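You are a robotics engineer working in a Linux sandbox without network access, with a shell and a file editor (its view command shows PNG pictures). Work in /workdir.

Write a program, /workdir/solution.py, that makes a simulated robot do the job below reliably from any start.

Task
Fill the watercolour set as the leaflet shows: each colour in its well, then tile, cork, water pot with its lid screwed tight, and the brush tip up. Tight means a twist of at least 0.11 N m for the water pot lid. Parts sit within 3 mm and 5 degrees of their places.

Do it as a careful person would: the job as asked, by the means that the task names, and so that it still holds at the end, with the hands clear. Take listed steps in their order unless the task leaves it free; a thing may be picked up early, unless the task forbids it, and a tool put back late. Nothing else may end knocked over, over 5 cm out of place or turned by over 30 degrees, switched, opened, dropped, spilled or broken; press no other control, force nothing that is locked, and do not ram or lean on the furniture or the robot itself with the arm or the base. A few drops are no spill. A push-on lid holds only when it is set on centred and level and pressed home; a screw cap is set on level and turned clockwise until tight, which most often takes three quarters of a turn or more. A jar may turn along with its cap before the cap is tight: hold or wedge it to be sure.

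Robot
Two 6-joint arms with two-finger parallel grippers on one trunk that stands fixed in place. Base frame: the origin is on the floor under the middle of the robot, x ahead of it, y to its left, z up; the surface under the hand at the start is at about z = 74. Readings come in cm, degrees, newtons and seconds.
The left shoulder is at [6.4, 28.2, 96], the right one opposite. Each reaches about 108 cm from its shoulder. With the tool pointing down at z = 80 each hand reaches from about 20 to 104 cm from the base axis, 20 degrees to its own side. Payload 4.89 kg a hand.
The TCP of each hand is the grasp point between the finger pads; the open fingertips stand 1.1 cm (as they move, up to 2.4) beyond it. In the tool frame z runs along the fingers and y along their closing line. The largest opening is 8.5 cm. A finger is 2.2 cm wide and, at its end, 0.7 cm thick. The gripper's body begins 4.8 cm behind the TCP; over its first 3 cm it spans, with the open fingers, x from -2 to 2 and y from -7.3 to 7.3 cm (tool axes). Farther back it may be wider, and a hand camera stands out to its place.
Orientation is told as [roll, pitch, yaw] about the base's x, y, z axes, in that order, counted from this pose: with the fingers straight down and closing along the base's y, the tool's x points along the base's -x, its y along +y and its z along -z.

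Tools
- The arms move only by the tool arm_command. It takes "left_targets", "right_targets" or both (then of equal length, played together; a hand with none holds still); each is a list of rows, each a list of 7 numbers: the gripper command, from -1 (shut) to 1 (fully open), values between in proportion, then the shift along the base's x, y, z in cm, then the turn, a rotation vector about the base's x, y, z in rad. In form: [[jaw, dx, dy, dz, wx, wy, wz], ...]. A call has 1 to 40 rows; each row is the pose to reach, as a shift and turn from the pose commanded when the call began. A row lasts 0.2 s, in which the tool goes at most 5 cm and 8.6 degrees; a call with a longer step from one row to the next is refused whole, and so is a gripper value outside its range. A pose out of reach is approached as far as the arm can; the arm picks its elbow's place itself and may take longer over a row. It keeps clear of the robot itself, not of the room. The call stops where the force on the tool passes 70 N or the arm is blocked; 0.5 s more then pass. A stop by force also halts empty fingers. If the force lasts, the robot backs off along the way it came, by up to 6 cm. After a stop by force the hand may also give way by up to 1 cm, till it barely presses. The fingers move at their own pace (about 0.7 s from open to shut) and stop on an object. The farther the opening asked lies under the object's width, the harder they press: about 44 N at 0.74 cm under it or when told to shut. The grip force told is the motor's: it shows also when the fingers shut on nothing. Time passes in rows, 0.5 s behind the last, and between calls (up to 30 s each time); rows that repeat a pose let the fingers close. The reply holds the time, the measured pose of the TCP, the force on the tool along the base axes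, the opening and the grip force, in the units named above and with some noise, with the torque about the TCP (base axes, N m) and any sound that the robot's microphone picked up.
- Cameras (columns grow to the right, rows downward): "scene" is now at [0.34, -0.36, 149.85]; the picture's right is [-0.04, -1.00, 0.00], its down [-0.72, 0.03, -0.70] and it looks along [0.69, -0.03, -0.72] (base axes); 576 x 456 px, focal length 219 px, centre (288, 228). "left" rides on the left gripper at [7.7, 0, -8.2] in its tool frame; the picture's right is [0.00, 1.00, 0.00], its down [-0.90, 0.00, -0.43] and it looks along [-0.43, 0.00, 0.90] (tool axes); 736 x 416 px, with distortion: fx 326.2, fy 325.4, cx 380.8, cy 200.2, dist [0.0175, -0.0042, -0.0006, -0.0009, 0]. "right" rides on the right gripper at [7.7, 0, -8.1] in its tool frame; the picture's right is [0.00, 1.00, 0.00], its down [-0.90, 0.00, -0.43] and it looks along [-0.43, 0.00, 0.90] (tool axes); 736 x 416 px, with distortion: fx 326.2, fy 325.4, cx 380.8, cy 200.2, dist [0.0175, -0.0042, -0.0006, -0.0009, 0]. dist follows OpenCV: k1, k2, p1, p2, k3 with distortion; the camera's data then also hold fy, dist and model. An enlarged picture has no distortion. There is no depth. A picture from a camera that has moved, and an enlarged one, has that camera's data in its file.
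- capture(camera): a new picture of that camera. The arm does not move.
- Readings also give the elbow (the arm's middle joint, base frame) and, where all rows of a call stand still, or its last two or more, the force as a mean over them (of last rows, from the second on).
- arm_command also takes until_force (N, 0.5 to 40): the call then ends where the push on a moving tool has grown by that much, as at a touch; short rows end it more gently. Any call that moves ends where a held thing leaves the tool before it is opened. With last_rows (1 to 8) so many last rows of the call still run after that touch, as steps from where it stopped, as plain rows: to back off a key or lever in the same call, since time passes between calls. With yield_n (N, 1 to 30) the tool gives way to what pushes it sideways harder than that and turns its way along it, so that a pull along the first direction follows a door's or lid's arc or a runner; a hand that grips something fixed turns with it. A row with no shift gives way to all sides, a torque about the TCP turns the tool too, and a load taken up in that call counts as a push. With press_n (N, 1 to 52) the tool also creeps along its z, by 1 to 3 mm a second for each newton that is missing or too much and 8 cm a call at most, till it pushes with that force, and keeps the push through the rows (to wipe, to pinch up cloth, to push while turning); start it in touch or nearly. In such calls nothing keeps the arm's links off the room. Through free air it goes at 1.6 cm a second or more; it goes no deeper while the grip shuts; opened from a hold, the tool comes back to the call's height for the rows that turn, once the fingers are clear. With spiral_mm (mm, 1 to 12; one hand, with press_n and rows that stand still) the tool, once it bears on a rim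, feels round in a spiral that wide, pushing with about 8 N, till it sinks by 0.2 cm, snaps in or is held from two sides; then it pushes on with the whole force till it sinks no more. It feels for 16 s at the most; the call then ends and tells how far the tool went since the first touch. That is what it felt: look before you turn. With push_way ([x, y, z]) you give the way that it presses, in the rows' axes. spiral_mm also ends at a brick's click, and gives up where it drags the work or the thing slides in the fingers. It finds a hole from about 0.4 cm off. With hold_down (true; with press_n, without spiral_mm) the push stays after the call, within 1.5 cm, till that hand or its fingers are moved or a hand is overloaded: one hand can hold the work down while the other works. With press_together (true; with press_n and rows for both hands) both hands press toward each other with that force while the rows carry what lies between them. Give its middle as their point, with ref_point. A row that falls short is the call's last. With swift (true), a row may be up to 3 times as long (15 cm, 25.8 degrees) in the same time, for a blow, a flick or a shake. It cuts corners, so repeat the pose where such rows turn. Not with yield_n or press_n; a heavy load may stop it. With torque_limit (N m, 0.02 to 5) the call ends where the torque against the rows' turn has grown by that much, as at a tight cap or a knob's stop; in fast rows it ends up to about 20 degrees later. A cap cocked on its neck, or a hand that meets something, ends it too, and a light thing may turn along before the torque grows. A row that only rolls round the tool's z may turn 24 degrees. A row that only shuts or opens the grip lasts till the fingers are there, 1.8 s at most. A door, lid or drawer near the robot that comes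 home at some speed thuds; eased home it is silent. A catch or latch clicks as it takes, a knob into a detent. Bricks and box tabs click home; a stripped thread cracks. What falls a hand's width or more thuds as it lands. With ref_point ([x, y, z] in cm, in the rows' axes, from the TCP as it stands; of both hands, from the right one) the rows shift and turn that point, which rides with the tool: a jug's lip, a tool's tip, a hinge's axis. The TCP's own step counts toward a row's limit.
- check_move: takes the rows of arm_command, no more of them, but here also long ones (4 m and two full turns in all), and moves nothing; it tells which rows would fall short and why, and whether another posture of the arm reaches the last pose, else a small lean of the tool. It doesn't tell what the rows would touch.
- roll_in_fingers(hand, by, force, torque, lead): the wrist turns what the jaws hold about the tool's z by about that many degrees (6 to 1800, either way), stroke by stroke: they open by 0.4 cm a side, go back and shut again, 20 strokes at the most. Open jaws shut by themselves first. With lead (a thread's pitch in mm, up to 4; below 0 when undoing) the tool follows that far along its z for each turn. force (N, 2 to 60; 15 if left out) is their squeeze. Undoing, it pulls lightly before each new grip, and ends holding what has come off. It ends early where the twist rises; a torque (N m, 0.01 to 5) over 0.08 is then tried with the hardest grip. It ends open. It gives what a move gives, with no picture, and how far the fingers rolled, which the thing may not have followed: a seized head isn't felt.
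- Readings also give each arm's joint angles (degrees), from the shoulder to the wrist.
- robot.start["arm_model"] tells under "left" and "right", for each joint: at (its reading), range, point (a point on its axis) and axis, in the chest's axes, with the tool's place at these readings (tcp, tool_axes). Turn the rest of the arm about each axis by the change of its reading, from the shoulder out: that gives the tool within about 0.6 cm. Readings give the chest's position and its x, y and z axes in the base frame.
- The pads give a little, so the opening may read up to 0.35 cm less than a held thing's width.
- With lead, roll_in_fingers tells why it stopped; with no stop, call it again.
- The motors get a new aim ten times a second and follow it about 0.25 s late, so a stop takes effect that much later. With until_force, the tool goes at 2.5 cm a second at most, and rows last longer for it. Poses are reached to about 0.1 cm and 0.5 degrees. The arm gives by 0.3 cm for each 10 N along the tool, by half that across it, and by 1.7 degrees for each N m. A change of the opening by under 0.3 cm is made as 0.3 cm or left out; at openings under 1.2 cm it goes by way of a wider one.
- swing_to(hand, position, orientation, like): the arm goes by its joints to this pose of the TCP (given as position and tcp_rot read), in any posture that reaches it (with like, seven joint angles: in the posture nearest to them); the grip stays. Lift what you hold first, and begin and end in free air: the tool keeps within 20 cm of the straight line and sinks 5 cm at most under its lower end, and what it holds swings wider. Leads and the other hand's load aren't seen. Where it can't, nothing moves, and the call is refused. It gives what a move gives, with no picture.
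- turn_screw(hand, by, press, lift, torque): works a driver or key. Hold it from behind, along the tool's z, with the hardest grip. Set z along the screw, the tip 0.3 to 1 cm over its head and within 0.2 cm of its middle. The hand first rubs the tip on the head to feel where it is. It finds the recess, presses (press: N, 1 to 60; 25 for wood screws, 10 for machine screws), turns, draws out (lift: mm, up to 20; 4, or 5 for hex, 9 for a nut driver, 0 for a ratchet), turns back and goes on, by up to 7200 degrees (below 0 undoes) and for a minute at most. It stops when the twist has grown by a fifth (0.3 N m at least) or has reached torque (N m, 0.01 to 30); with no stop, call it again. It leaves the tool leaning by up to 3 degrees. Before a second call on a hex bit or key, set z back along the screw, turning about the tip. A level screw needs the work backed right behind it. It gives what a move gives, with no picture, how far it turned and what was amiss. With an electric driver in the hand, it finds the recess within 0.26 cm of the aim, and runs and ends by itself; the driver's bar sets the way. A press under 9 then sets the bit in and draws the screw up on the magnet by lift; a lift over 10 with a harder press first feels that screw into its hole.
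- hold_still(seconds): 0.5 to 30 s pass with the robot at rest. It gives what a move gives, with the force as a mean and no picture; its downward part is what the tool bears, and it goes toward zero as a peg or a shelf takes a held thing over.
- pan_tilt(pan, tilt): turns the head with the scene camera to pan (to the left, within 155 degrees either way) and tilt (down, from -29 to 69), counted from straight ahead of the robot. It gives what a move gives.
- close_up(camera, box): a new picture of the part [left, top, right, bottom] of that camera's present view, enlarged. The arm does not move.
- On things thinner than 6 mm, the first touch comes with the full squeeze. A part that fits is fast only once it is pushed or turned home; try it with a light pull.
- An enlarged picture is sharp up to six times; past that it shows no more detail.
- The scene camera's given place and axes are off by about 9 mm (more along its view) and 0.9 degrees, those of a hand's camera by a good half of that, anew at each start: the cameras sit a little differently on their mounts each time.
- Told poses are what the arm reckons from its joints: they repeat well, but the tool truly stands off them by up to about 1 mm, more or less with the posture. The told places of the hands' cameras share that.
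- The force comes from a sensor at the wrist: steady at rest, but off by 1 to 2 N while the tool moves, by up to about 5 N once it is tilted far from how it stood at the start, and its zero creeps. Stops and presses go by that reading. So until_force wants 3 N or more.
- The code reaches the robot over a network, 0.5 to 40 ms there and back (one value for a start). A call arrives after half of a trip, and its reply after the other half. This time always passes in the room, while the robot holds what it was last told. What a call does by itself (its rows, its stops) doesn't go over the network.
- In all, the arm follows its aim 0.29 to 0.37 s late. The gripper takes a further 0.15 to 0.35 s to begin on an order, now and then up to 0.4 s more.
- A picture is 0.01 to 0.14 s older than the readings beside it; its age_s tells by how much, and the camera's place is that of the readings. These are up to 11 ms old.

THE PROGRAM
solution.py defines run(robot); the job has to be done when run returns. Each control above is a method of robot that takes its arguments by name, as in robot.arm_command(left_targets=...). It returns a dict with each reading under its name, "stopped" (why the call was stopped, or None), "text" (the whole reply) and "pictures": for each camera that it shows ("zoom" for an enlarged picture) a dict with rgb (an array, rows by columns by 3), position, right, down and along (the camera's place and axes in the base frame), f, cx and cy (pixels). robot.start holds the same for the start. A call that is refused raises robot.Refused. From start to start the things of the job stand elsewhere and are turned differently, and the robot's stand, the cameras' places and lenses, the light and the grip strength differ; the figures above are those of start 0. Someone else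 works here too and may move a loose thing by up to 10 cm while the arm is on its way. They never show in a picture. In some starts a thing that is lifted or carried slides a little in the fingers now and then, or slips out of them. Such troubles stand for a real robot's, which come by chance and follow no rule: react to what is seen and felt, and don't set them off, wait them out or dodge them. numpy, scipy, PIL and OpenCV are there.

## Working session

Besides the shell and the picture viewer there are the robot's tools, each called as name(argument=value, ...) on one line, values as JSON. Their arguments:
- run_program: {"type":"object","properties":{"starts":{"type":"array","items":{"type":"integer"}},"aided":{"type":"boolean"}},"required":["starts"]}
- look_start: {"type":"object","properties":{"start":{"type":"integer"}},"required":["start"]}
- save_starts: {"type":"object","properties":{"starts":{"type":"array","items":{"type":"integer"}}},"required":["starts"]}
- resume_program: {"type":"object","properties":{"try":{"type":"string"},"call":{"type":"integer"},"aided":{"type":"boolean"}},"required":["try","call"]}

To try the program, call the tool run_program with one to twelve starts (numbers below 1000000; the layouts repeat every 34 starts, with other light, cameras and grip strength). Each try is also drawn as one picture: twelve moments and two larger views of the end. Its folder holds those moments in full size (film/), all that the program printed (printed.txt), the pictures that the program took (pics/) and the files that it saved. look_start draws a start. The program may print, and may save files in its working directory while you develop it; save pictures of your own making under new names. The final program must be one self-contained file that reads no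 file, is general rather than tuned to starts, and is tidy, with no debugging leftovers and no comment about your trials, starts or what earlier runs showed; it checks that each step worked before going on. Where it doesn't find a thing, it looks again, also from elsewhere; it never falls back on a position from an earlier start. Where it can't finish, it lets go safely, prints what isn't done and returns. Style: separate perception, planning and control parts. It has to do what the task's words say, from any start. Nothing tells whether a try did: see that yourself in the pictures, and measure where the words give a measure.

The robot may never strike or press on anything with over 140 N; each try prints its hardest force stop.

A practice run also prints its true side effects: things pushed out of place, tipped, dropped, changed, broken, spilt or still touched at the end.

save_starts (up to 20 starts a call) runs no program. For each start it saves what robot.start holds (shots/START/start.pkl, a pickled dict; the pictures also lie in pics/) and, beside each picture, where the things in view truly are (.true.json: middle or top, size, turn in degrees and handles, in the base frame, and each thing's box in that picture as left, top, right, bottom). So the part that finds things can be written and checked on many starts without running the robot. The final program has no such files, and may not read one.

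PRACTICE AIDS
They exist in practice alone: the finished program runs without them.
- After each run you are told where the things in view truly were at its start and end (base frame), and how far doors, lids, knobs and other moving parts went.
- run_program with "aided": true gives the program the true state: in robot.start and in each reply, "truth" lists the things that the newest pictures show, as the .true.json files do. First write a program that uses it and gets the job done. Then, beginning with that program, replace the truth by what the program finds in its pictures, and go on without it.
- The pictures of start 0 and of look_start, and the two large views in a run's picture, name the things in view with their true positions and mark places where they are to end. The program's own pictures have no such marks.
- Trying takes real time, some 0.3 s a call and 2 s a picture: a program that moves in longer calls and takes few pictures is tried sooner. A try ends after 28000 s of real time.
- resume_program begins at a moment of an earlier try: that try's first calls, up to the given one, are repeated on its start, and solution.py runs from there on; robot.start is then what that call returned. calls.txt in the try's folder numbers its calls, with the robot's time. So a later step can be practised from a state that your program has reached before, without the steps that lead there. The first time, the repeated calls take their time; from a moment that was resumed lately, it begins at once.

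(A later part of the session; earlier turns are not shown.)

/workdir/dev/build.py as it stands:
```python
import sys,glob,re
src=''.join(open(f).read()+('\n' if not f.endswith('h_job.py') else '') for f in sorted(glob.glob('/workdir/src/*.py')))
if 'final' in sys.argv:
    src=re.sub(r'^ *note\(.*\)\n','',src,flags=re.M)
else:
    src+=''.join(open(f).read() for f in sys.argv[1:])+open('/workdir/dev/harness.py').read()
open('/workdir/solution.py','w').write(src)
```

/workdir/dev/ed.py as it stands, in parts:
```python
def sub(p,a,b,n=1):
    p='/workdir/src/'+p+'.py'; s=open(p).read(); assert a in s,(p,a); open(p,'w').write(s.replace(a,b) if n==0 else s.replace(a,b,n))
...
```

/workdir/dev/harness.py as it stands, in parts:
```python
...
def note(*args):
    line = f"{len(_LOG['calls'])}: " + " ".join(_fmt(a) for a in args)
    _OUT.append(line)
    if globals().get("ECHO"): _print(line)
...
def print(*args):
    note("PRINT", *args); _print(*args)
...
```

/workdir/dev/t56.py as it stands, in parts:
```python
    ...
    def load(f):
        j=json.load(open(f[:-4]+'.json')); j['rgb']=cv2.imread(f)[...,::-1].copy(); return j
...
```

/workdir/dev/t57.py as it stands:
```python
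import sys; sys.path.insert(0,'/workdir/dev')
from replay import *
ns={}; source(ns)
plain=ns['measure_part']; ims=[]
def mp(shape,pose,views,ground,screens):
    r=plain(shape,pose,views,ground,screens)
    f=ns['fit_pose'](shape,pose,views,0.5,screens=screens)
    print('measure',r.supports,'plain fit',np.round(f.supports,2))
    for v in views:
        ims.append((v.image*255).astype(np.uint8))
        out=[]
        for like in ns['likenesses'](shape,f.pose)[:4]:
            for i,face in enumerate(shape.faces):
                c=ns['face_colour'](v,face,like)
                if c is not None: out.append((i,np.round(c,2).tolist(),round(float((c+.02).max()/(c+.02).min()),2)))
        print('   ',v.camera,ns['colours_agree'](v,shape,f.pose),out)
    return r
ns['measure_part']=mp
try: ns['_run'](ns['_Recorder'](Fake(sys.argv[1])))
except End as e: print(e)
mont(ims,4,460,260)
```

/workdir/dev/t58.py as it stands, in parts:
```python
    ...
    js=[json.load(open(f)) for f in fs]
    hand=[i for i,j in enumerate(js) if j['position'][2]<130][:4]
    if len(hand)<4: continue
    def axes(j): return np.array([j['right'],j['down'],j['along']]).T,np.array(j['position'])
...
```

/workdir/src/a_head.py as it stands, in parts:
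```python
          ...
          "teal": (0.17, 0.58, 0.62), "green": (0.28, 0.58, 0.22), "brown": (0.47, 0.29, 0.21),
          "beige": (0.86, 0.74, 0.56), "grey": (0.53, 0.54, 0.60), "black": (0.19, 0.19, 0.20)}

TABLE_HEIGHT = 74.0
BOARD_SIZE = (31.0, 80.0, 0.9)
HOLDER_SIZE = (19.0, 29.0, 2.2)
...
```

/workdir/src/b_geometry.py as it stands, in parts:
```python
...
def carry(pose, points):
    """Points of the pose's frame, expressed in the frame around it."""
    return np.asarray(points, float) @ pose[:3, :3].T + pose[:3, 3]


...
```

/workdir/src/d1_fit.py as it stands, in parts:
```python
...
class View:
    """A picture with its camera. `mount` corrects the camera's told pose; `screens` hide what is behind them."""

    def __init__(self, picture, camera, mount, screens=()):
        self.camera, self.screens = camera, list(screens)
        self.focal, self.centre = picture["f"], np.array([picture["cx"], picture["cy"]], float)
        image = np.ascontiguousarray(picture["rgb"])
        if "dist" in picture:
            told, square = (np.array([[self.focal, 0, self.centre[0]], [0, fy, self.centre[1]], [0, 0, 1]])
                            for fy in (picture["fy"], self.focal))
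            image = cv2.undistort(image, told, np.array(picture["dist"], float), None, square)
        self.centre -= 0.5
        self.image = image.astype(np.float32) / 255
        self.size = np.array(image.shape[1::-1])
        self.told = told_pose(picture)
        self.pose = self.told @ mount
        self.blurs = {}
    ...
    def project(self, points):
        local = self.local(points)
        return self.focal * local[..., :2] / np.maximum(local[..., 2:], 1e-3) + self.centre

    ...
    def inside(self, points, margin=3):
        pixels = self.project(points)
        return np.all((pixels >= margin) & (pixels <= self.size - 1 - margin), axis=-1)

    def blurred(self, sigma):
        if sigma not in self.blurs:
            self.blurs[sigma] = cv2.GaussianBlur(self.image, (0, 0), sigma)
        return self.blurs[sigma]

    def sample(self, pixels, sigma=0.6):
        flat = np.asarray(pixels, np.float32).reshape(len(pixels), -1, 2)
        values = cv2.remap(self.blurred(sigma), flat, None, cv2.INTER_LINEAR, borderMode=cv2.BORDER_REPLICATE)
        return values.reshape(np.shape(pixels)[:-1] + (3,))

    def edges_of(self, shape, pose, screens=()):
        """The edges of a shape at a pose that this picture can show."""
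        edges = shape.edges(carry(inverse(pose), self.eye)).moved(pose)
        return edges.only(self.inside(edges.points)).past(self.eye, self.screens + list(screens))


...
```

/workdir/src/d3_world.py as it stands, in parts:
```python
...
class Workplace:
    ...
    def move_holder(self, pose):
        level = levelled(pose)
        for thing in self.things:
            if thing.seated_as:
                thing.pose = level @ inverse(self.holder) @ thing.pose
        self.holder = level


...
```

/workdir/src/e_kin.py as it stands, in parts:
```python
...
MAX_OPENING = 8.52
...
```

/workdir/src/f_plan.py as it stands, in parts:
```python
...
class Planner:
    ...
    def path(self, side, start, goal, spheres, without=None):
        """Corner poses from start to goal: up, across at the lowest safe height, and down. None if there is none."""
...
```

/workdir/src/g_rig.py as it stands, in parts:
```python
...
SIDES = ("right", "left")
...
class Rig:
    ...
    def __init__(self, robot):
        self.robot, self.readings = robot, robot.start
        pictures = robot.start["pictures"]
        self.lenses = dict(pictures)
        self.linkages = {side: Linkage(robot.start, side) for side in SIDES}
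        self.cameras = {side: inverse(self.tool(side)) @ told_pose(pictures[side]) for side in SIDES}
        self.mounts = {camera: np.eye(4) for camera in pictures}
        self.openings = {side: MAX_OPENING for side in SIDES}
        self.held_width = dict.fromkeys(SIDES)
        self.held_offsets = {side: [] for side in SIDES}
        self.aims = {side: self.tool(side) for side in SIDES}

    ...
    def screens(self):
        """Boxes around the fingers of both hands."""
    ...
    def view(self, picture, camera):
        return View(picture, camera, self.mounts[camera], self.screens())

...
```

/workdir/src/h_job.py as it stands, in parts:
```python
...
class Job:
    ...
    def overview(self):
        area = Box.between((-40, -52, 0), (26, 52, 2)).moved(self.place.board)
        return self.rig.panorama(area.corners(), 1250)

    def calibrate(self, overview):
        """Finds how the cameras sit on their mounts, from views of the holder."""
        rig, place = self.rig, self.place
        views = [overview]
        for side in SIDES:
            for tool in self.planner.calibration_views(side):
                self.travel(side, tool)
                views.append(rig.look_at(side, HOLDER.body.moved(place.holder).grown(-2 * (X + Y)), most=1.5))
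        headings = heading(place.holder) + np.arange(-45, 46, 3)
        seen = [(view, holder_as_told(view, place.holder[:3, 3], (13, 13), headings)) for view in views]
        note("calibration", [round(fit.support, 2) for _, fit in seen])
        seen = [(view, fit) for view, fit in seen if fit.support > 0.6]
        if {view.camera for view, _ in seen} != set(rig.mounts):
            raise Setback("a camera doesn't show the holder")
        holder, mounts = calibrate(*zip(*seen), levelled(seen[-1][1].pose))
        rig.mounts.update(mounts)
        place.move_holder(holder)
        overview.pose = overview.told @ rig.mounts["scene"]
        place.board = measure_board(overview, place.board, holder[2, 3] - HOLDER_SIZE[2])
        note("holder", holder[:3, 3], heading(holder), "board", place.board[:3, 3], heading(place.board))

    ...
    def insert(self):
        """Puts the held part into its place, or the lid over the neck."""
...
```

View /workdir/pics/m.png

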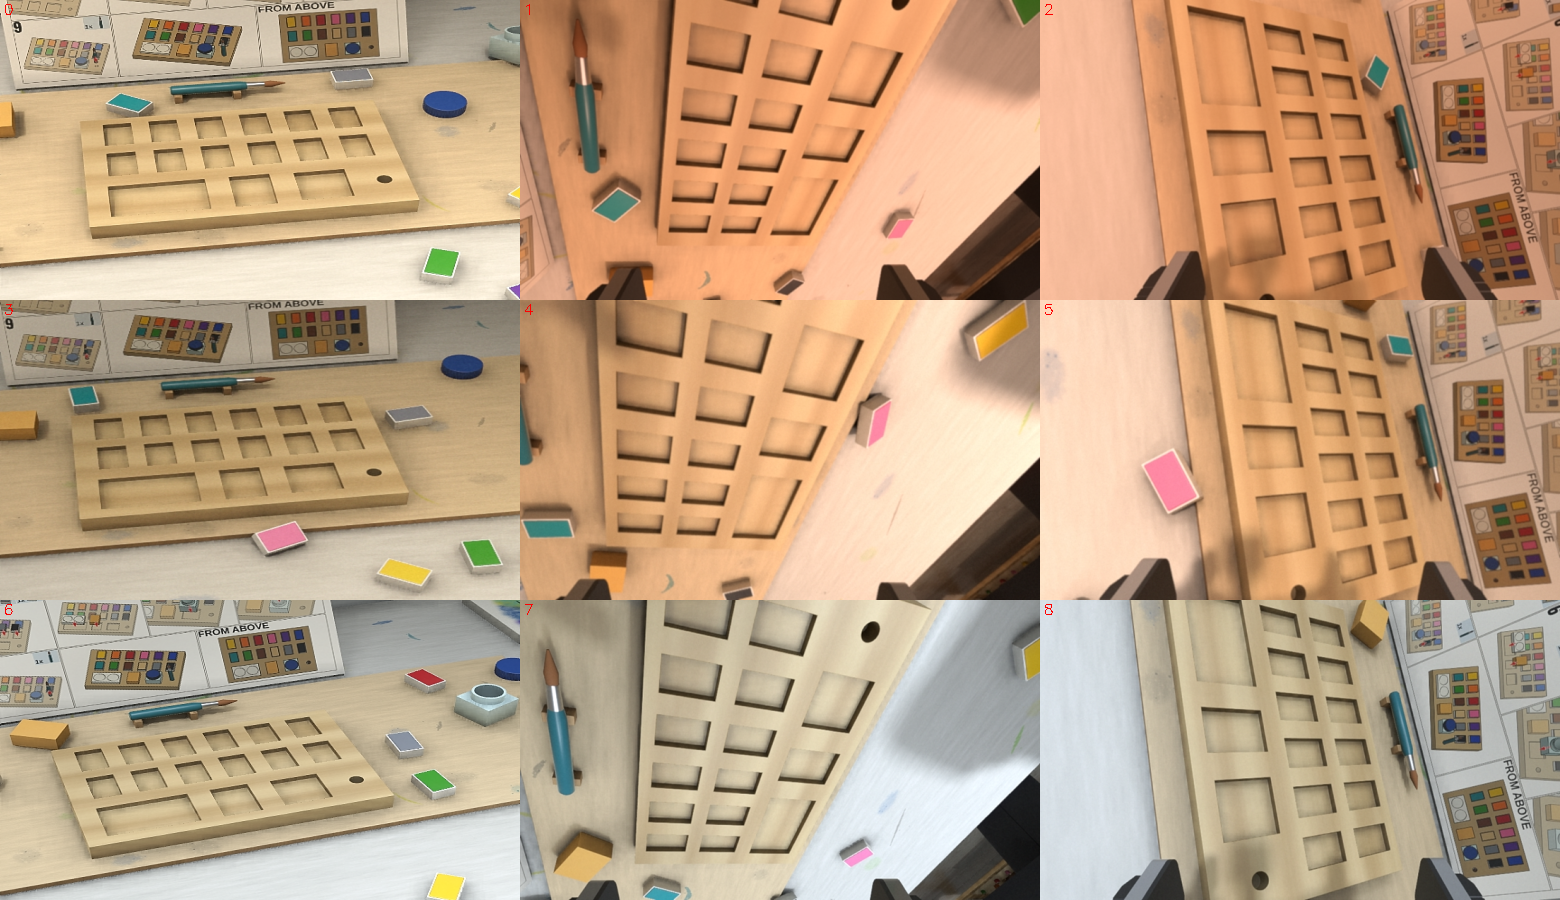

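```bash
cd /workdir && head -c 900 shots/0/pics/000_scene.true.json; echo; sed -n 1,204p src/d3_world.py
```

```text
{"time_s": 0.0, "things": [{"name": "pan holder", "centre": [79.6, -7.0, 76.0], "size": [29.0, 19.0, 2.2], "yaw": -90.0, "tilt": 0, "foot_top_z": [74.9, 77.1], "box": [264, 203, 326, 234]}, {"name": "yellow paint pan", "centre": [62.3, -22.0, 74.8], "size": [2.6, 4.0, 1.6], "yaw": -135.0, "tilt": 0, "foot_top_z": [74.0, 75.5], "box": [325, 240, 335, 249]}, {"name": "orange paint pan", "centre": [70.2, 35.3, 74.8], "size": [2.6, 4.0, 1.6], "yaw": 50.0, "tilt": 0, "foot_top_z": [74.0, 75.5], "box": [198, 231, 209, 240]}, {"name": "red paint pan", "centre": [66.8, -48.8, 74.8], "size": [2.6, 4.0, 1.6], "yaw": 32.0, "tilt": 0, "foot_top_z": [74.0, 75.5], "box": [379, 231, 390, 240]}, {"name": "pink paint pan", "centre": [56.4, 3.0, 74.8], "size": [2.6, 4.0, 1.6], "yaw": -101.0, "tilt": 0, "foot_top_z": [74.0, 75.5], "box": [270, 252, 278, 262]}, {"name": "purple paint pan", "centre": [67.7, 

# --------------------------------------------------------------------------------------
# What is known about the workplace
# --------------------------------------------------------------------------------------

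class Thing:
    """A part: its shape and pose, the name of its place once it sits there, and what has been learnt of it."""

    def __init__(self, shape, pose, support):
        self.shape, self.pose, self.support = shape, pose, support
        self.seated_as = None
        self.paint_notes, self.paint_hint = [], np.full(len(PAINTS), 8.0)
        self.doubts, self.inspected = 0, False

    def boxes(self):
        return [box.moved(self.pose) for box in self.shape.boxes]

    def upright(self):
        return self.pose[2, 2] > 0.75

    def note_paint(self, view, close):
        """Notes how badly each paint explains a picture. Paint seen from the side says little; a sure note that
        gainsays the earlier ones replaces them."""
        colour = paint_of(view, self.pose) if self.shape is PAN else None
        if colour is None:
            return
        if not self.upright():
            self.paint_notes, self.paint_hint = [], np.minimum(paint_misfits(colour, 0.35), 12)
            return
        weight, gain_spread = (1.0, 0.07) if close else (0.6, 0.12)
        misfits = weight * np.minimum(paint_misfits(colour, gain_spread), 25)
        earlier = self.paint_misfits()
        if close and (earlier + misfits).min() > earlier.min() + misfits.min() + 10:
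            self.paint_notes = []
        self.paint_notes.append(misfits)

    def paint_misfits(self):
        """The likeliest paint's mean misfit, and for the others what all notes together hold against them."""
        if not self.paint_notes:
            return self.paint_hint
        total = np.sum(self.paint_notes, axis=0)
        return total - total.min() * (1 - 1 / len(self.paint_notes))

    def misfit(self, name):
        """How badly the named paint explains what was seen."""
        return self.paint_misfits()[list(PAINTS).index(name)] if name in PAINTS else 0.0

    def distrust(self):
        """How likely it is that a mere pattern of edges was taken for a part."""
        toppled = self.shape is not BRUSH and not self.upright()
        return 5 * self.doubts + 30 * max(0, 0.9 - self.support) + 3 * toppled

    def certain(self):
        least = 0.68 if self.upright() or self.shape is BRUSH else 0.8
        return self.inspected or (self.support > least and not self.doubts)


class Workplace:
    """The board with the furniture around it, the holder and the parts; also the sightings and grips that failed."""

    def __init__(self, board, holder):
        self.board, self.holder = board, holder
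        self.things, self.unnamed, self.clutter = [], [], []
        self.refuted, self.shunned = [], []

    @property
    def table_height(self):
        return self.board[2, 3] - BOARD_SIZE[2]

    def leaflet(self):
        """The leaflet leans back behind the board's far edge."""
        foot = self.board @ pose_of((17.1, 0, -0.35), turn(Y, 30))
        return Box.between((0, -21, -1), (6, 21, 30)).moved(foot)

    def furniture(self):
        drop = -BOARD_SIZE[2]
        table, wall = Box.between((-60, -90, drop - 20), (60, 90, drop)), Box.between((33, -90, drop), (60, 90, 90))
        brush_rest = [Box.between((10.7, y - 0.42, 0), (12.9, y + 0.42, 1.1)) for y in (-1.5, 4.6)]
        fixed = [box.moved(self.board) for box in [table, wall, BOARD.body] + brush_rest]
        return fixed + [self.leaflet()] + self.clutter

    def obstacles(self, without=None):
        boxes = [box for thing in self.things if thing is not without for box in thing.boxes()]
        return self.furniture() + [HOLDER.body.moved(self.holder)] + boxes

    def ground(self, point):
        """The height of the surface under a point, or None where no part can lie."""
        x, y, _ = carry(inverse(self.board), point)
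        if not (-42 < x < 27 and abs(y) < 58) or (x > 17.5 and abs(y) < 21):
            return None
        tops = [thing.pose[2, 3] + thing.shape.height for thing in self.things
                if thing.seated_as and thing.shape is not BRUSH
                and np.all(np.abs(carry(inverse(thing.pose), point)[:2]) < thing.shape.body.half[:2] + 0.9)]
        if tops:
            return max(tops)
        for slab, pose in ((HOLDER, self.holder), (BOARD, self.board)):
            if np.all(np.abs(carry(inverse(pose), point)[:2]) < slab.body.half[:2]):
                return pose[2, 3]
        return self.table_height

    def screens_around(self, thing):
        """Boxes of what stands near a thing and may hide it."""
        middle = middle_of(thing.shape, thing.pose)
        near = [other for other in self.things
                if other is not thing and 1.5 < np.linalg.norm(middle_of(other.shape, other.pose) - middle) < 14]
        return [box.grown(0.1) for other in near for box in other.boxes()] + [HOLDER.body.moved(self.holder)]

    def seated(self, name):
        return next((thing for thing in self.things if thing.seated_as == name), None)

    def wanted(self, shape):
        """The names of the parts of a shape that aren't in their places yet."""
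        return [name for name in STEPS if SHAPES[name] is shape and not self.seated(name)]

    def naming(self):
        """The loose thing that is likeliest to be each wanted part. The paints are shared out all at once."""
        found = {}
        for shape in KINDS:
            names = self.wanted(shape)
            things = [thing for thing in self.things if thing.shape is shape and not thing.seated_as]
            costs = np.reshape([thing.misfit(name) + thing.distrust() for thing in things for name in names],
                               (len(things), len(names)))
            found.update((names[column], things[row]) for row, column in zip(*linear_sum_assignment(costs)))
        return found

    def missing(self, names):
        """Those of the named parts that haven't been seen anywhere beyond much doubt."""
        naming = self.naming()
        return [name for name in names if not self.seated(name) and not (name in naming and naming[name].certain())]

    def rival(self, name):
        """A pan not yet inspected that is taken for a paint which the named pan might show as well; or None."""
        naming = self.naming()
        thing = naming[name]
        if name not in PAINTS or not thing.upright():
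            return None
        return next((other for paint, other in naming.items() if paint in PAINTS and not other.inspected
                     and thing.misfit(paint) < thing.misfit(name) + 12), None)

    def add(self, things):
        """Takes in newly seen things. No more are named than the set has parts; the others are kept in reserve."""
        known = self.things + self.unnamed
        for thing in things:
            thing.doubts = sum(other.shape is thing.shape and overlap(thing, other) for other in self.refuted)
            same = [other for other in known
                    if other.shape is thing.shape and not other.seated_as and overlap(thing, other)]
            if all(thing.distrust() < other.distrust() - 1.5 and not other.inspected for other in same):
                known = [other for other in known if other not in same] + [thing]
        self.things = known
        likeliest = list(self.naming().values())
        self.things = [thing for thing in known if thing.seated_as or thing in likeliest]
        self.unnamed = [thing for thing in known if thing not in self.things]

    def refute(self, thing):
        """Forgets a thing that a close look didn't bear out, and remembers where that was."""
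        self.things.remove(thing)
        self.refuted.append(thing)
        self.add([])

    def misses_at(self, thing):
        """How many grips have failed near a thing."""
        return sum(thing.shape.body.moved(thing.pose).distance(tool[:3, 3]) < 4.0 for tool in self.shunned)

    def support_of(self, thing, view):
        """How well a picture bears out that a thing is where it was; 1 if it doesn't show that spot."""
        fit = fit_pose(thing.shape, thing.pose, [view], 0.3, leeway(0.15, 1.5, rise=0.08), self.screens_around(thing))
        return fit.support if fit.supports else 1.0

    def is_seated(self, shape, pose):
        """Whether a shape at a pose is one of the parts that are in their places already."""
        return any(np.linalg.norm(middle_of(shape, thing.pose) - middle_of(shape, pose)) < 0.8
                   for thing in self.things if thing.seated_as and thing.shape is shape)

    def seat(self, name):
        """The pose in which a part is to end."""
        if name == "lid":
            foot = self.seated("pot").pose if self.seated("pot") else self.seat("pot")
            return pose_of(carry(foot, Z * POT.size[2]), self.holder[:3, :3])
        return self.holder @ pose_of(np.r_[PLACES[name], -depth_of(name)])

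    def sits(self, thing, name):
        seat = self.seat(name)
        distance, angle = gap_between(nearest_likeness(thing.shape, thing.pose, seat), seat)
        return distance < 0.25 and angle < 4.0

    def on_neck(self, name, pose):
        """Whether a part is the lid, so far down over the neck that lifting it might take the pot along."""
        return name == "lid" and gap_between(pose, self.seat(name))[0] < depth_of(name) - 0.15

    def filled_holder(self):
        back = inverse(self.holder)
        return HOLDER.bearing([(thing.shape, back @ thing.pose) for thing in self.things if thing.seated_as])

    def move_holder(self, pose):
        level = levelled(pose)
        for thing in self.things:
            if thing.seated_as:
                thing.pose = level @ inverse(self.holder) @ thing.pose
        self.holder = level


def depth_of(name):
    """How far a part goes down into its place, or the lid over the neck."""
    return {"brush": HOLE_DEPTH, "lid": POT.height - POT.size[2]}.get(name, WELL_DEPTH)
```

```bash
cd /workdir && sed -n 330,612p src/h_job.py
```

```text
        """Measures the held part and its place in one picture."""
        load, place = self.load, self.place
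        view = self.rig.look(load.side)
        if not self.measure_load(view):
            raise Setback("the part doesn't show in the fingers")
        self.measure_holder(view)
        if load.name == "lid":
            pot = place.seated("pot")
            screens = [box.grown(0.15) for box in load.thing.boxes()] + place.screens_around(pot)
            fit = fit_pose(POT, pot.pose, [view], 0.15, leeway(0.1, 0.2, spin=1.0, rise=0.02), screens)
            note("pot", fit.supports, step_between(pot.pose, fit.pose))
            if fit.support < 0.4:
                raise Setback("the pot isn't where it was")
            pot.pose = fit.pose

    def tool_over_seat(self, spin, height):
        return self.load.tool_for(shifted(self.place.seat(self.load.name) @ spin, height * Z))

    def line_up(self, spin):
        """Holds the part over its seat, till a picture shows it nearly in line."""
        height = depth_of(self.load.name) + 1.0
        for _ in range(3):
            goal = self.tool_over_seat(spin, height)
            if gap_between(self.rig.tool(self.load.side), goal)[0] > 2.5:
                self.travel(self.load.side, goal)
            elif self.rig.move(self.load.side, [goal], stride=0.6):
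                raise Setback("the part can't be lined up")
            self.sight()
            distance, angle = gap_between(goal, self.tool_over_seat(spin, height))
            if distance < 0.2 and angle < 2.0:
                return

    def lower(self, spin):
        """Lowers the part by touch and tells whether it went in. On the rim it is pushed, then felt round with.

        The long tile can pitch between the pads and go down at one end alone, so it is felt round with sooner.
        """
        rig, side, depth = self.rig, self.load.side, depth_of(self.load.name)
        seated, rim = self.tool_over_seat(spin, 0), min(0.6 * depth, 0.7)

        def higher_than(height):
            self.check_hold()
            return rig.tool(side)[2, 3] - seated[2, 3] > height

        way = [shifted(seated, height * Z) for height in (depth + 0.6, -0.3)]
        rig.move(side, way, stride=0.12, settle=1, until_force=4.0)
        note("down", rig.force(side), step_between(seated, rig.tool(side)))
        for limit, search in ((rim, {}), (0.3 if self.load.shape is TILE else rim, {"spiral_mm": 3.0})):
            if higher_than(limit):
                rig.move(side, [], settle=15, press_n=8.0, push_way=[0.0, 0.0, -1.0], **search)
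                note("spiral", search, rig.force(side), step_between(seated, rig.tool(side)))
        return not higher_than(rim)

    def insert(self):
        """Puts the held part into its place, or the lid over the neck."""
        spin = self.planner.seat_for(self.load)
        if spin is None:
            raise Setback("the grip doesn't suit the place")
        for _ in range(3):
            self.line_up(spin)
            if self.lower(spin):
                return
            if self.place.on_neck(self.load.name, self.held_pose()):
                raise Setback("the lid sticks on the neck")
            self.rig.lift(self.load.side, 0.8)
        raise Setback("the part doesn't go into its place")

    def check_seat(self, thing, name, side):
        """Looks whether a part that was let go of sits in its place."""
        place, view = self.place, self.rig.look(side)
        self.measure_holder(view)
        seat = nearest_likeness(thing.shape, place.seat(name), thing.pose)
        screens = place.screens_around(thing)
        held = fit_pose(thing.shape, seat, [view], 0.15, leeway(0.1, 0.3, spin=1.5, rise=0.03), screens)
        free = fit_pose(thing.shape, seat, [view], 0.5, leeway(0.4, 8.0), screens)
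        fit = free if free.support > held.support + 0.15 else held
        thing.pose = nearest_likeness(thing.shape, fit.pose, seat)
        note("seated", name, held.support, free.support, step_between(seat, held.pose), step_between(seat, free.pose))
        if fit.support < 0.6 or not place.sits(thing, name):
            raise Setback("the part doesn't sit in its place")
        thing.seated_as = name

    # The lid

    def turn_lid(self, degrees, pace, **options):
        """Turns the tool clockwise about the lid's middle."""
        side = self.load.side
        centre = pose_of((self.rig.aims[side] @ self.load.in_hand)[:3, 3])
        count = max(1, int(abs(degrees) / pace))
        turns = [centre @ pose_of(rotation=turn(Z, -angle)) @ inverse(centre)
                 for angle in np.linspace(0, degrees, count + 1)[1:]]
        return self.rig.follow(side, [motion @ self.rig.aims[side] for motion in turns + turns[-1:]], **options)

    def tips_over_pot(self):
        """How high the fingertips are over the pot's shoulder. Rubbing on it would feel like a tight lid."""
        return self.rig.tool(self.load.side)[2, 3] - fingertip(self.load.width) - self.place.seat("lid")[2, 3]

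    def regrip_lid(self):
        """Opens the fingers, turns the wrist back and takes the lid again, centred and well clear of the pot."""
        rig, load = self.rig, self.load
        side, linkage = load.side, rig.linkages[load.side]
        lid = self.held_pose()
        position = np.r_[lid[:2, 3], self.place.seat("lid")[2, 3] + LID_REGRIP + fingertip(load.width)]
        rig.set_jaws(side, load.width + 1.2)
        rig.lift(side, 0.8)
        rig.move(side, [linkage.with_spin(position, -Z, -LID_STROKE)])
        rig.set_jaws(side, load.width - SQUEEZE)
        self.check_hold()
        load.in_hand = inverse(rig.tool(side)) @ lid

    def tighten(self, zero):
        """Turns the lid on a degree at a time and tells whether it comes to bear the twist.

        The hand presses the holder down meanwhile, as hard as its grip can pass on.
        """
        rig, side, twists = self.rig, self.load.side, [0.0] * 3
        press = float(np.clip(0.35 * rig.readings[side + "_grasp_force"], LID_PRESS, 3 * LID_PRESS))
        for _ in range(18):
            self.turn_lid(1.0, 1.0, press_n=press)
            twists.append(rig.twist(side) - zero)
            note("twist", twists[-1], self.rig.force(side), self.rig.tool(side), self.tips_over_pot())
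            if self.tips_over_pot() < 0.2:
                break
            if twists[-1] > 1.9 * LID_TWIST or np.mean(twists[-3:]) > 1.6 * LID_TWIST:
                note("held twist", twists[-3:])
                return True
        return False

    def screw_lid(self):
        """Lets the lid settle level on the neck, then turns it clockwise under a light push till it is tight."""
        rig, side, zero = self.rig, self.load.side, None
        for _ in range(24):
            room = LID_STROKE - rig.linkages[side].spin(rig.tool(side))
            if zero is None or room < 20 or self.tips_over_pot() < 0.35:
                self.regrip_lid()
                zero = rig.twist(side)
            else:
                snug = self.turn_lid(min(room - 12, 115), 3.0, press_n=LID_PRESS, torque_limit=0.8 * LID_TWIST)
                if snug and self.tighten(zero):
                    return
            note("stroke", rig.tool(side), rig.force(side), rig.twist(side) - zero, self.tips_over_pot())
            self.check_hold()
        raise Setback("the lid doesn't get tight")

    def check_lid(self, thing):
        """Looks from the side, with the head camera, whether the lid is all the way down on the pot."""
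        place = self.place
        self.park()
        view = self.rig.look_at("scene", HOLDER.body.moved(place.holder).grown(3.0), most=6.0)
        holder = follow_slab(place.filled_holder(), place.holder, view, [thing.shape.body.moved(thing.pose).grown(0.5)])
        fit, height = fit_on_pot(view, holder.pose @ inverse(place.holder) @ place.seated("pot").pose)
        note("lid height", holder.support, fit.support, height)
        thing.pose = shifted(place.seat("lid"), height * Z)
        if fit.support < 0.6 or abs(height) > 0.2:
            raise Setback("the lid isn't screwed home")
        thing.seated_as = "lid"

    # The whole job

    def choose(self, name):
        """Finds and measures the named part: the thing, its next move and the pictures. None if it isn't ready yet."""
        place, planner = self.place, self.planner
        self.search([name])
        thing = place.naming().get(name)
        if thing is None:
            raise Setback("the part isn't in sight")
        transfer = planner.transfer(thing, name, self.working)
        side, tool = (transfer.side, transfer.tool) if transfer else planner.nearest_arm(thing)
        views = self.inspect(thing, side, tool)
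        if views is None:
            raise Setback("the part isn't where it was seen")
        if place.naming().get(name) is not thing:
            return None
        rival = place.rival(name)
        if rival:
            note("PRINT rival", rival)
            self.inspect(rival, *planner.nearest_arm(rival))
            return None
        if thing.misfit(name) > 25 + 5 * thing.doubts:
            place.refute(thing)
            raise Setback("the pan doesn't show that paint")
        if name != "lid" and place.sits(thing, name):
            thing.seated_as = name
            return None
        transfer = planner.transfer(thing, name, side)
        drag = planner.drag(thing) if transfer is None or place.misses_at(thing) > 1 else None
        if drag:
            self.draw_out(thing, drag)
            return None
        if transfer is None:
            place.shunned.clear()
            raise Setback("no grip on the part is free")
        note("transfer", name, transfer.side, transfer.cost, transfer.opening, transfer.grip.width, transfer.tool, transfer.up, transfer.grip.skew)
        return thing, transfer, views

    def advance(self, name):
        """Brings the named part one move nearer to its place."""
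        choice = self.choose(name)
        if choice is None:
            return
        thing, transfer, views = choice
        try:
            self.grasp(thing, name, transfer, views)
        except Setback:
            self.place.shunned.append(transfer.tool)
            raise
        if not self.place.on_neck(name, thing.pose):
            if self.rig.lift(transfer.side, 1.5):
                raise Setback("the part didn't come up")
            if transfer.up is not None:
                self.set_down([transfer.up])
                return
            self.insert()
        if name == "lid":
            self.screw_lid()
            self.let_go(RELEASE)
            self.check_lid(thing)
        else:
            self.let_go(RELEASE)
            self.check_seat(thing, name, transfer.side)

    def clear_hands(self):
        """Sets down what is still held and draws the hand back."""
        rig, load = self.rig, self.load
        if self.holding():
            if self.place.on_neck(load.name, self.held_pose()):
                self.let_go(1.2)
            else:
                self.put_aside()
        if self.load:
            self.place.things.remove(load.thing)
            self.load, rig.held_width[load.side] = None, None
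            rig.set_jaws(load.side, load.width + RELEASE)
        if self.working:
            rig.draw_back(self.working, 2.0)

    def retire(self):
        """Lets go of what is held and takes the hand out of the way, as far as the robot can."""
        for step in (self.clear_hands, self.park):
            try:
                step()
            except Setback as setback:
                print(f"While letting go: {setback}")

    def undone(self):
        return [name for name in STEPS if not (self.place and self.place.seated(name))]

    def prepare(self):
        for _ in range(3):
            try:
                return self.start()
            except Setback as setback:
                print(f"{setback}; starting again")
        raise Setback("the set can't be made out")

    def fill(self):
        """Always works on the first step that isn't done, and looks over the whole set at the end."""
        self.prepare()
        tries = dict.fromkeys(STEPS, 0)
        while self.undone():
            name = self.undone()[0]
            tries[name] += 1
            if tries[name] > ATTEMPTS:
                raise Setback(f"{name} doesn't get into its place")
            try:
                self.advance(name)
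                if not self.undone():
                    self.survey()
            except Setback as setback:
                print(f"{name}: {setback}; looking again")
                self.setbacks += 1
                self.clear_hands()
                self.survey()


def run(robot):
    job = Job(robot)
    try:
        job.fill()
    except Setback as setback:
        print(f"Giving up: {setback}")
        job.retire()
    print("Not done: " + ", ".join(job.undone()) if job.undone() else "The set is filled.")
```

```bash
cd /workdir && cat > dev/t59.py <<'EOF'
"is the wood's colour constant against the white tile?"
import sys,glob,json,cv2,numpy as np
np.set_printoptions(precision=3,suppress=True,linewidth=200)
out=[]
for d in sorted(glob.glob('/workdir/shots/*/pics'),key=lambda d:int(d.split('/')[-2])):
    T=json.load(open(d+'/000_scene.true.json'))['things']; im=cv2.imread(d+'/000_scene.png')[...,::-1]/255
    def col(key,s):
        t=[t for t in T if key in t['name']]
        if not t: return None
        l,tp,r,b=t[0]['box']; cx,cy=(l+r)/2,(tp+b)/2; w,h=(r-l)*s,(b-tp)*s
        return np.median(im[int(cy-h):int(cy+h)+1,int(cx-w):int(cx+w)+1].reshape(-1,3),0)
    w,t=col('holder',.25),col('tile',.12)
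    if w is None or t is None: continue
    out.append((w,t)); print(d.split('/')[-2],w,t,w/t/(w/t)[1])
A=np.array(out); r=np.log(A[:,0]/A[:,1]); r-=r[:,1:2]
print('wood/tile',np.exp(np.median(r,0)),'mad',1.48*np.median(np.abs(r-np.median(r,0)),0))
t=np.log(A[:,1]/A[:,1,1:2]); print('tile',np.exp(np.median(t,0)),'mad',1.48*np.median(np.abs(t-np.median(t,0)),0))
EOF
python3 dev/t59.py
```

```text
0 [0.69  0.576 0.416] [0.82  0.78  0.753] [1.14  1.    0.747]Traceback (most recent call last):
  File "/workdir/dev/t59.py", line 12, in <module>
    w,t=col('holder',.25),col('tile',.12)
                          ~~~^^^^^^^^^^^^
  File "/workdir/dev/t59.py", line 10, in col
    l,tp,r,b=t[0]['box']; cx,cy=(l+r)/2,(tp+b)/2; w,h=(r-l)*s,(b-tp)*s
             ~~~~^^^^^^^
KeyError: 'box'
```

```bash
cd /workdir && sed -i "s/if key in t\['name'\]\]/if key in t['name'] and 'box' in t]/" dev/t59.py && python3 dev/t59.py
```

```text
0 [0.69  0.576 0.416] [0.82  0.78  0.753] [1.14  1.    0.747]
2 [0.706 0.639 0.486] [0.904 0.927 0.941] [1.133 1.    0.75 ]
3 [0.655 0.545 0.38 ] [0.702 0.659 0.62 ] [1.128 1.    0.742]
4 [0.718 0.624 0.447] [0.9   0.892 0.857] [1.141 1.    0.747]
5 [0.741 0.635 0.431] [0.894 0.894 0.847] [1.167 1.    0.717]
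6 [0.71  0.604 0.439] [0.967 0.947 0.918] [1.151 1.    0.751]
7 [0.753 0.627 0.443] [1.    0.996 0.973] [1.195 1.    0.723]
8 [0.769 0.675 0.525] [0.98  0.973 0.973] [1.13  1.    0.779]
9 [0.796 0.678 0.502] [0.259 0.245 0.222] [1.111 1.    0.818]
10 [0.694 0.6   0.435] [0.771 0.765 0.733] [1.148 1.    0.757]
11 [0.729 0.616 0.431] [1.    1.    0.996] [1.185 1.    0.703]
12 [0.839 0.675 0.463] [0.937 0.882 0.812] [1.171 1.    0.746]
13 [0.78  0.671 0.498] [0.992 0.982 0.965] [1.152 1.    0.756]
14 [0.608 0.537 0.396] [0.69  0.692 0.682] [1.135 1.    0.748]
15 [0.722 0.602 0.422] [0.992 0.957 0.9  ] [1.156 1.    0.745]
16 [0.62  0.62  0.478] [0.592 0.673 0.678] [1.136 1.    0.765]
17 [0.702 0.596 0.431] [1.    1.    0.996] [1.178 1.    0.727]
18 [0.741 0.624 0.443] [0.873 0.849 0.808] [1.157 1.    0.747]
19 [0.702 0.608 0.424] [0.876 0.869 0.814] [1.145 1.    0.744]
21 [0.816 0.725 0.529] [1. 1. 1.] [1.124 1.    0.73 ]
22 [0.69  0.576 0.404] [0.969 0.931 0.875] [1.151 1.    0.746]
23 [0.773 0.655 0.502] [0.965 0.941 0.945] [1.151 1.    0.763]
24 [0.647 0.529 0.349] [0.786 0.741 0.663] [1.152 1.    0.737]
25 [0.753 0.627 0.431] [0.29  0.271 0.247] [1.119 1.    0.753]
26 [0.718 0.584 0.373] [0.906 0.851 0.743] [1.154 1.    0.73 ]
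27 [0.729 0.624 0.431] [0.976 0.996 0.984] [1.193 1.    0.7  ]
28 [0.796 0.698 0.529] [0.182 0.178 0.173] [1.116 1.    0.784]
29 [0.675 0.58  0.416] [0.898 0.886 0.851] [1.147 1.    0.746]
30 [0.667 0.608 0.447] [0.871 0.922 0.929] [1.161 1.    0.729]
31 [0.702 0.612 0.431] [0.986 0.973 0.922] [1.131 1.    0.744]
32 [0.871 0.702 0.475] [1.    0.998 0.947] [1.238 1.    0.712]
33 [0.682 0.6   0.443] [0.843 0.857 0.827] [1.156 1.    0.765]
4017 [0.751 0.635 0.486] [0.761 0.745 0.761] [1.158 1.    0.75 ]
wood/tile [1.151 1.    0.746] mad [0.02 0.   0.02]
tile [1.01  1.    0.965] mad [0.019 0.    0.038]
```

```bash
cd /workdir && cat dev/ed.py && grep -n "View(\|\.sample(\|\.blurred(\|\.image" src/*.py
```

```text
def sub(p,a,b,n=1):
    p='/workdir/src/'+p+'.py'; s=open(p).read(); assert a in s,(p,a); open(p,'w').write(s.replace(a,b) if n==0 else s.replace(a,b,n))
def between(p,a,b,new):
    p='/workdir/src/'+p+'.py'; s=open(p).read(); i=s.index(a); j=s.index(b,i) if b else len(s); open(p,'w').write(s[:i]+new+s[j:])
src/d1_fit.py:18:        self.image = image.astype(np.float32) / 255
src/d1_fit.py:53:            self.blurs[sigma] = cv2.GaussianBlur(self.image, (0, 0), sigma)
src/d1_fit.py:58:        values = cv2.remap(self.blurred(sigma), flat, None, cv2.INTER_LINEAR, borderMode=cv2.BORDER_REPLICATE)
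src/d1_fit.py:96:        profile = view.sample(grid, 0.6 * stride).mean(axis=2)
src/d2_detect.py:10:    return view.sample(view.project(points)), view.inside(points), points
src/d2_detect.py:52:    image = cv2.resize(view.image, None, fx=shrink, fy=shrink, interpolation=cv2.INTER_AREA)
src/d2_detect.py:117:    red, green, blue = view.blurred(1.0).transpose(2, 0, 1)
src/d2_detect.py:140:    return np.median(view.sample(view.project(spots), 1.0), axis=0)
src/d2_detect.py:146:    return np.median(view.sample(view.project(ring), 1.0).mean(axis=1))
src/d2_detect.py:267:    across = view.sample(view.project(rim.points[:, None] + np.linspace(-0.07, 0.07, 5)[:, None] * rim.bright[:, None]))
src/d2_detect.py:269:    paints = view.sample(view.project(rim.points - 0.33 * rim.bright + 2 * PAN.cake.half[2] * pose[:3, 2]), 1.0)
src/d2_detect.py:290:    image = image / np.median(view.sample(view.project(table), 2.4), axis=0)
src/g_rig.py:102:        return View(picture, camera, self.mounts[camera], self.screens())
```

```bash
cd /workdir && python3 - <<'EOF'
import sys; sys.path.insert(0,'dev')
from ed import *
sub('a_head','''"black": (0.19, 0.19, 0.20)}
''','''"black": (0.19, 0.19, 0.20)}
# The holder's wood as it shows in a picture that has no colour cast.
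WOOD = (0.77, 0.65, 0.475)
''')
sub('d1_fit','''    """A picture with its camera. `mount` corrects the camera's told pose; `screens` hide what is behind them."""

    def __init__(self, picture, camera, mount, screens=()):
        self.camera, self.screens = camera, list(screens)
''','''    """A picture with its camera.

    `mount` corrects the camera's told pose and `gains` its colours; `screens` hide what is behind them.
    """

    def __init__(self, picture, camera, mount, gains, screens):
        self.camera, self.gains, self.screens = camera, gains, list(screens)
''')
sub('d1_fit','''    def edges_of(self, shape, pose, screens=()):''','''    def balanced(self, colours):
        """Colours of this picture with the camera's cast taken out; what is overexposed stays white."""
        return np.minimum(colours * self.gains, self.gains.min())

    def edges_of(self, shape, pose, screens=()):''')
sub('d2_detect','view.blurred(1.0).transpose(2, 0, 1)','view.balanced(view.blurred(1.0)).transpose(2, 0, 1)')
sub('d2_detect','return np.median(view.sample(view.project(spots), 1.0), axis=0)','return view.balanced(np.median(view.sample(view.project(spots), 1.0), axis=0))')
sub('d2_detect','return np.median(view.sample(view.project(ring), 1.0).mean(axis=1))','return np.median(view.balanced(view.sample(view.project(ring), 1.0)).mean(axis=1))')
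open('src/d2_detect.py','a').write('''

def colour_gains(views, holder):
    """Gains for red, green and blue that take out a camera's colour cast, from its views of the holder's wood."""
    spots = carry(holder, list(itertools.product(range(-8, 9), range(-13, 14), [0])))
    colours = np.vstack([view.sample(view.project(spots[view.inside(spots)]), 1.0) for view in views])
    gains = WOOD / np.median(colours, axis=0)
    return gains / gains.mean()
''')
sub('g_rig','''        self.openings = {side: MAX_OPENING for side in SIDES}
''','''        self.gains = {camera: np.ones(3) for camera in pictures}
        self.openings = {side: MAX_OPENING for side in SIDES}
''')
sub('g_rig','View(picture, camera, self.mounts[camera], self.screens())','View(picture, camera, self.mounts[camera], self.gains[camera], self.screens())')
sub('h_job','"""Finds how the cameras sit on their mounts, from views of the holder."""','"""Finds how the cameras sit on their mounts and how they tint their pictures, from views of the holder."""')
sub('h_job','''        place.move_holder(holder)
        overview.pose = overview.told @ rig.mounts["scene"]
''','''        for camera in mounts:
            rig.gains[camera] = colour_gains([view for view, _ in seen if view.camera == camera], holder)
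        note("gains", rig.gains)
        place.move_holder(holder)
        overview.pose, overview.gains = overview.told @ rig.mounts["scene"], rig.gains["scene"]
''')
EOF
tail -22 src/d2_detect.py; python3 dev/t57.py 44 2>&1 | cut -c1-330 | tail -40; python3 dev/replay.py 44 2>&1 | grep -i "gains"
```

```text
    spreads = [np.repeat([0.9, 0.016] if camera == "scene" else [0.5, 0.009], 3) for camera in cameras]

    def unpack(values):
        mounts = {camera: nudged(np.eye(4), step) for camera, step in zip(cameras, values[4:].reshape(-1, 6))}
        return nudged(guess, np.r_[values[:3], 0, 0, values[3]]), mounts

    def errors(values):
        holder, mounts = unpack(values)
        seen = [weight @ step_between(fit.pose, view.told @ inverse(mounts[view.camera]) @ inverse(view.told) @ holder)
                for view, fit, weight in zip(views, fits, weights)]
        height = holder[2, 3] - HOLDER_TOP
        return np.r_[np.concatenate(seen), values[4:] / np.concatenate(spreads), height / 0.04]

    return unpack(least_squares(errors, np.zeros(4 + 6 * len(cameras)), loss="soft_l1", f_scale=2.0, x_scale="jac").x)


def colour_gains(views, holder):
    """Gains for red, green and blue that take out a camera's colour cast, from its views of the holder's wood."""
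    spots = carry(holder, list(itertools.product(range(-8, 9), range(-13, 14), [0])))
    colours = np.vstack([view.sample(view.project(spots[view.inside(spots)]), 1.0) for view in views])
    gains = WOOD / np.median(colours, axis=0)
    return gains / gains.mean()
measure [0.9910336136817932, 0.9901537895202637] plain fit [0.99 1.  ]
    right True [(0, [0.54, 0.13, 0.13], 3.65), (2, [0.44, 0.4, 0.35], 1.27), (0, [0.54, 0.13, 0.13], 3.65)]
    right True [(0, [0.5, 0.12, 0.12], 3.82), (0, [0.5, 0.12, 0.12], 3.82), (3, [0.53, 0.48, 0.41], 1.28)]
measure [0.9818896055221558, 0.9084135293960571] plain fit [0.98 0.91]
    left True [(0, [0.68, 0.35, 0.15], 4.08), (0, [0.68, 0.35, 0.15], 4.08), (3, [0.45, 0.4, 0.34], 1.3)]
    left True [(0, [0.49, 0.24, 0.1], 4.19), (2, [0.38, 0.34, 0.28], 1.34), (0, [0.49, 0.24, 0.1], 4.19)]
measure [0.9887983202934265, 0.9866541624069214] plain fit [0.99 0.99]
    right True [(0, [0.81, 0.73, 0.36], 2.19), (0, [0.81, 0.73, 0.36], 2.19)]
    right True [(0, [0.51, 0.39, 0.07], 5.74), (2, [0.32, 0.29, 0.25], 1.27), (0, [0.51, 0.39, 0.07], 5.74), (3, [0.47, 0.43, 0.36], 1.28)]
measure [0.9823642373085022, 1.0] plain fit [0.98 0.86]
    right True [(0, [0.12, 0.16, 0.32], 2.49), (0, [0.12, 0.16, 0.32], 2.49), (3, [0.54, 0.47, 0.38], 1.39)]
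    right True [(0, [0.4, 0.44, 0.65], 1.61), (2, [0.39, 0.33, 0.25], 1.52), (0, [0.4, 0.44, 0.65], 1.61)]
blue: the hand didn't arrive (None); looking again
diverged at 90: arm_command for capture
35: gains {'scene': array([0.97089291, 0.98736502, 1.04174207]), 'right': array([0.80775846, 1.0251042 , 1.16713734]), 'left': array([1.00612966, 0.99790791, 0.99596243])}
```

```bash
cd /workdir && sed -n '/def calibration_views/,/^    def /p' src/f_plan.py && sed -e 's/\[:24\]/[:30]/' -e 's/<130\]\[:4\]/<130][:10]/' -e 's/len(hand)<4/len(hand)<10/' -e '/^print(.median colour/,$d' dev/t58.py > dev/t60.py && cat >> dev/t60.py <<'EOF'
W=np.array([.77,.65,.475])
G=np.stack([A[:,0],np.median(A[:,1:6],1),np.median(A[:,6:11],1)],1)
print('median',np.median(G,0))
g=W/G; g/=g.mean(-1,keepdims=True)
e=np.log(g.max(-1)/g.min(-1))
for k in np.argsort(-e.max(1))[:16]: print(list(rows)[k],np.exp(e[k]),g[k,e[k].argmax()],G[k,:,0])
print('red clipped',(G[...,0]>0.97).sum(0))
for k in np.argsort(-G[...,0].max(1))[:5]: print(list(rows)[k],G[k].ravel(),g[k].ravel())
EOF
python3 dev/t60.py
```

```text
    def calibration_views(self, side, count=5):
        """Viewpoints on the holder that differ as much as they can in the hand's orientation."""
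        options = self.viewpoints(side, self.place.holder[:3, 3], (30, 38), (10, 24, 38), (-100, -50, 0, 50, 100))
        chosen = [min(options, key=lambda option: option[2])[0]] if options else []

        def novelty(option):
            tool, _, strain = option
            return min(gap_between(tool, other)[1] + 2.5 * angle_between(tool[2, :3], other[2, :3])
                       for other in chosen) - 10 * strain

        while chosen and len(chosen) < count:
            chosen.append(max(options, key=novelty)[0])
        return sorted(chosen, key=self.linkages[side].spin)

    def inspection_views(self, side, thing, tool):
(159, 11, 3)
median [[0.769 0.651 0.467]
 [0.773 0.659 0.482]
 [0.737 0.627 0.463]]
4043 [1.069 1.497 1.081] [0.793 1.019 1.188] [0.863 0.847 0.765]
2019 [1.089 1.274 1.098] [1.118 1.004 0.878] [0.765 0.714 0.839]
137 [1.101 1.256 1.271] [0.873 1.016 1.11 ] [0.714 0.871 0.8  ]
1013 [1.09  1.255 1.082] [0.892 0.988 1.12 ] [0.714 0.71  0.729]
2008 [1.251 1.078 1.062] [0.886 1.005 1.109] [0.843 0.867 0.945]
2000 [1.219 1.1   1.042] [0.906 0.989 1.105] [0.984 0.937 0.847]
4042 [1.214 1.064 1.056] [0.908 0.991 1.102] [0.71  0.678 0.698]
3019 [1.212 1.07  1.158] [0.908 0.99  1.101] [0.886 0.925 0.839]
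107 [1.099 1.203 1.182] [1.082 1.019 0.899] [0.804 0.761 0.796]
144 [1.018 1.187 1.075] [1.086 0.998 0.915] [0.816 0.82  0.757]
4037 [1.102 1.186 1.013] [1.085 1.    0.915] [0.784 0.745 0.682]
3031 [1.032 1.078 1.182] [1.08  1.006 0.914] [0.733 0.749 0.71 ]
1010 [1.179 1.058 1.064] [0.925 0.985 1.09 ] [0.757 0.78  0.737]
2005 [1.087 1.115 1.176] [1.084 0.995 0.921] [0.725 0.792 0.686]
4030 [1.176 1.046 1.174] [0.927 0.982 1.09 ] [0.792 0.753 0.769]
1021 [1.172 1.135 1.064] [0.929 0.983 1.088] [0.812 0.808 0.859]
red clipped [2 1 1]
4012 [0.996 0.812 0.569 0.992 0.867 0.635 0.725 0.6   0.447] [0.963 0.997 1.04  1.024 0.99  0.986 0.993 1.013 0.994]
112 [0.945 0.812 0.592 0.882 0.745 0.561 0.992 0.827 0.588] [1.011 0.994 0.995 1.01  1.01  0.98  0.983 0.995 1.023]
2000 [0.984 0.761 0.498 0.937 0.769 0.525 0.847 0.686 0.502] [0.906 0.989 1.105 0.959 0.987 1.055 0.973 1.014 1.013]
1009 [0.769 0.639 0.443 0.8   0.694 0.502 0.969 0.82  0.569] [0.972 0.987 1.04  1.015 0.987 0.998 0.984 0.982 1.034]
4013 [0.769 0.659 0.471 0.969 0.847 0.624 0.667 0.592 0.443] [1.003 0.987 1.01  1.026 0.991 0.983 1.042 0.991 0.967]
```

```bash
cd /workdir && python3 dev/build.py && tail -30 solution.py
```

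```text
class _Recorder:
    def __init__(self, robot):
        self._r = robot; self.Refused = robot.Refused; self.start = robot.start
        _LOG['start'] = self._strip(robot.start)
    def _strip(self, reply):
        out = {k: v for k, v in reply.items() if k != 'pictures'}
        out['pictures'] = {c: {k: v for k, v in p.items() if k != 'rgb'} for c, p in reply.get('pictures', {}).items()}
        return out
    def __getattr__(self, name):
        def call(**kw):
            if len(_LOG['calls']) > globals().get('MAX_CALLS', 750): raise RuntimeError('dev abort')
            try:
                reply = getattr(self._r, name)(**kw)
            except self._r.Refused as e:
                _LOG['calls'].append((name, kw, str(e))); note("REFUSED", name, e); raise
            _LOG['calls'].append((name, kw, self._strip(reply)))
            extra = [l for l in reply['text'].split('\n') if not any(l.startswith(p) for p in ('clock', 'left_', 'right_', 'chest', 'head', 'left joints', 'right joints'))]
            if name not in ('capture', 'close_up') and extra: note("  text", name, " | ".join(extra))
            return reply
        return call
_run = run
def run(robot):
    t = time.time()
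    try:
        (globals().get("experiment") or _run)(_Recorder(robot))
    except Exception:
        note(traceback.format_exc()); _print(traceback.format_exc()[-600:])
    finally:
        _print("real", round(time.time() - t), "cpu", round(time.process_time()))
        pickle.dump(_LOG, open("log.pkl", "wb")); open("notes.txt", "w").write("\n".join(_OUT) + "\n")
```

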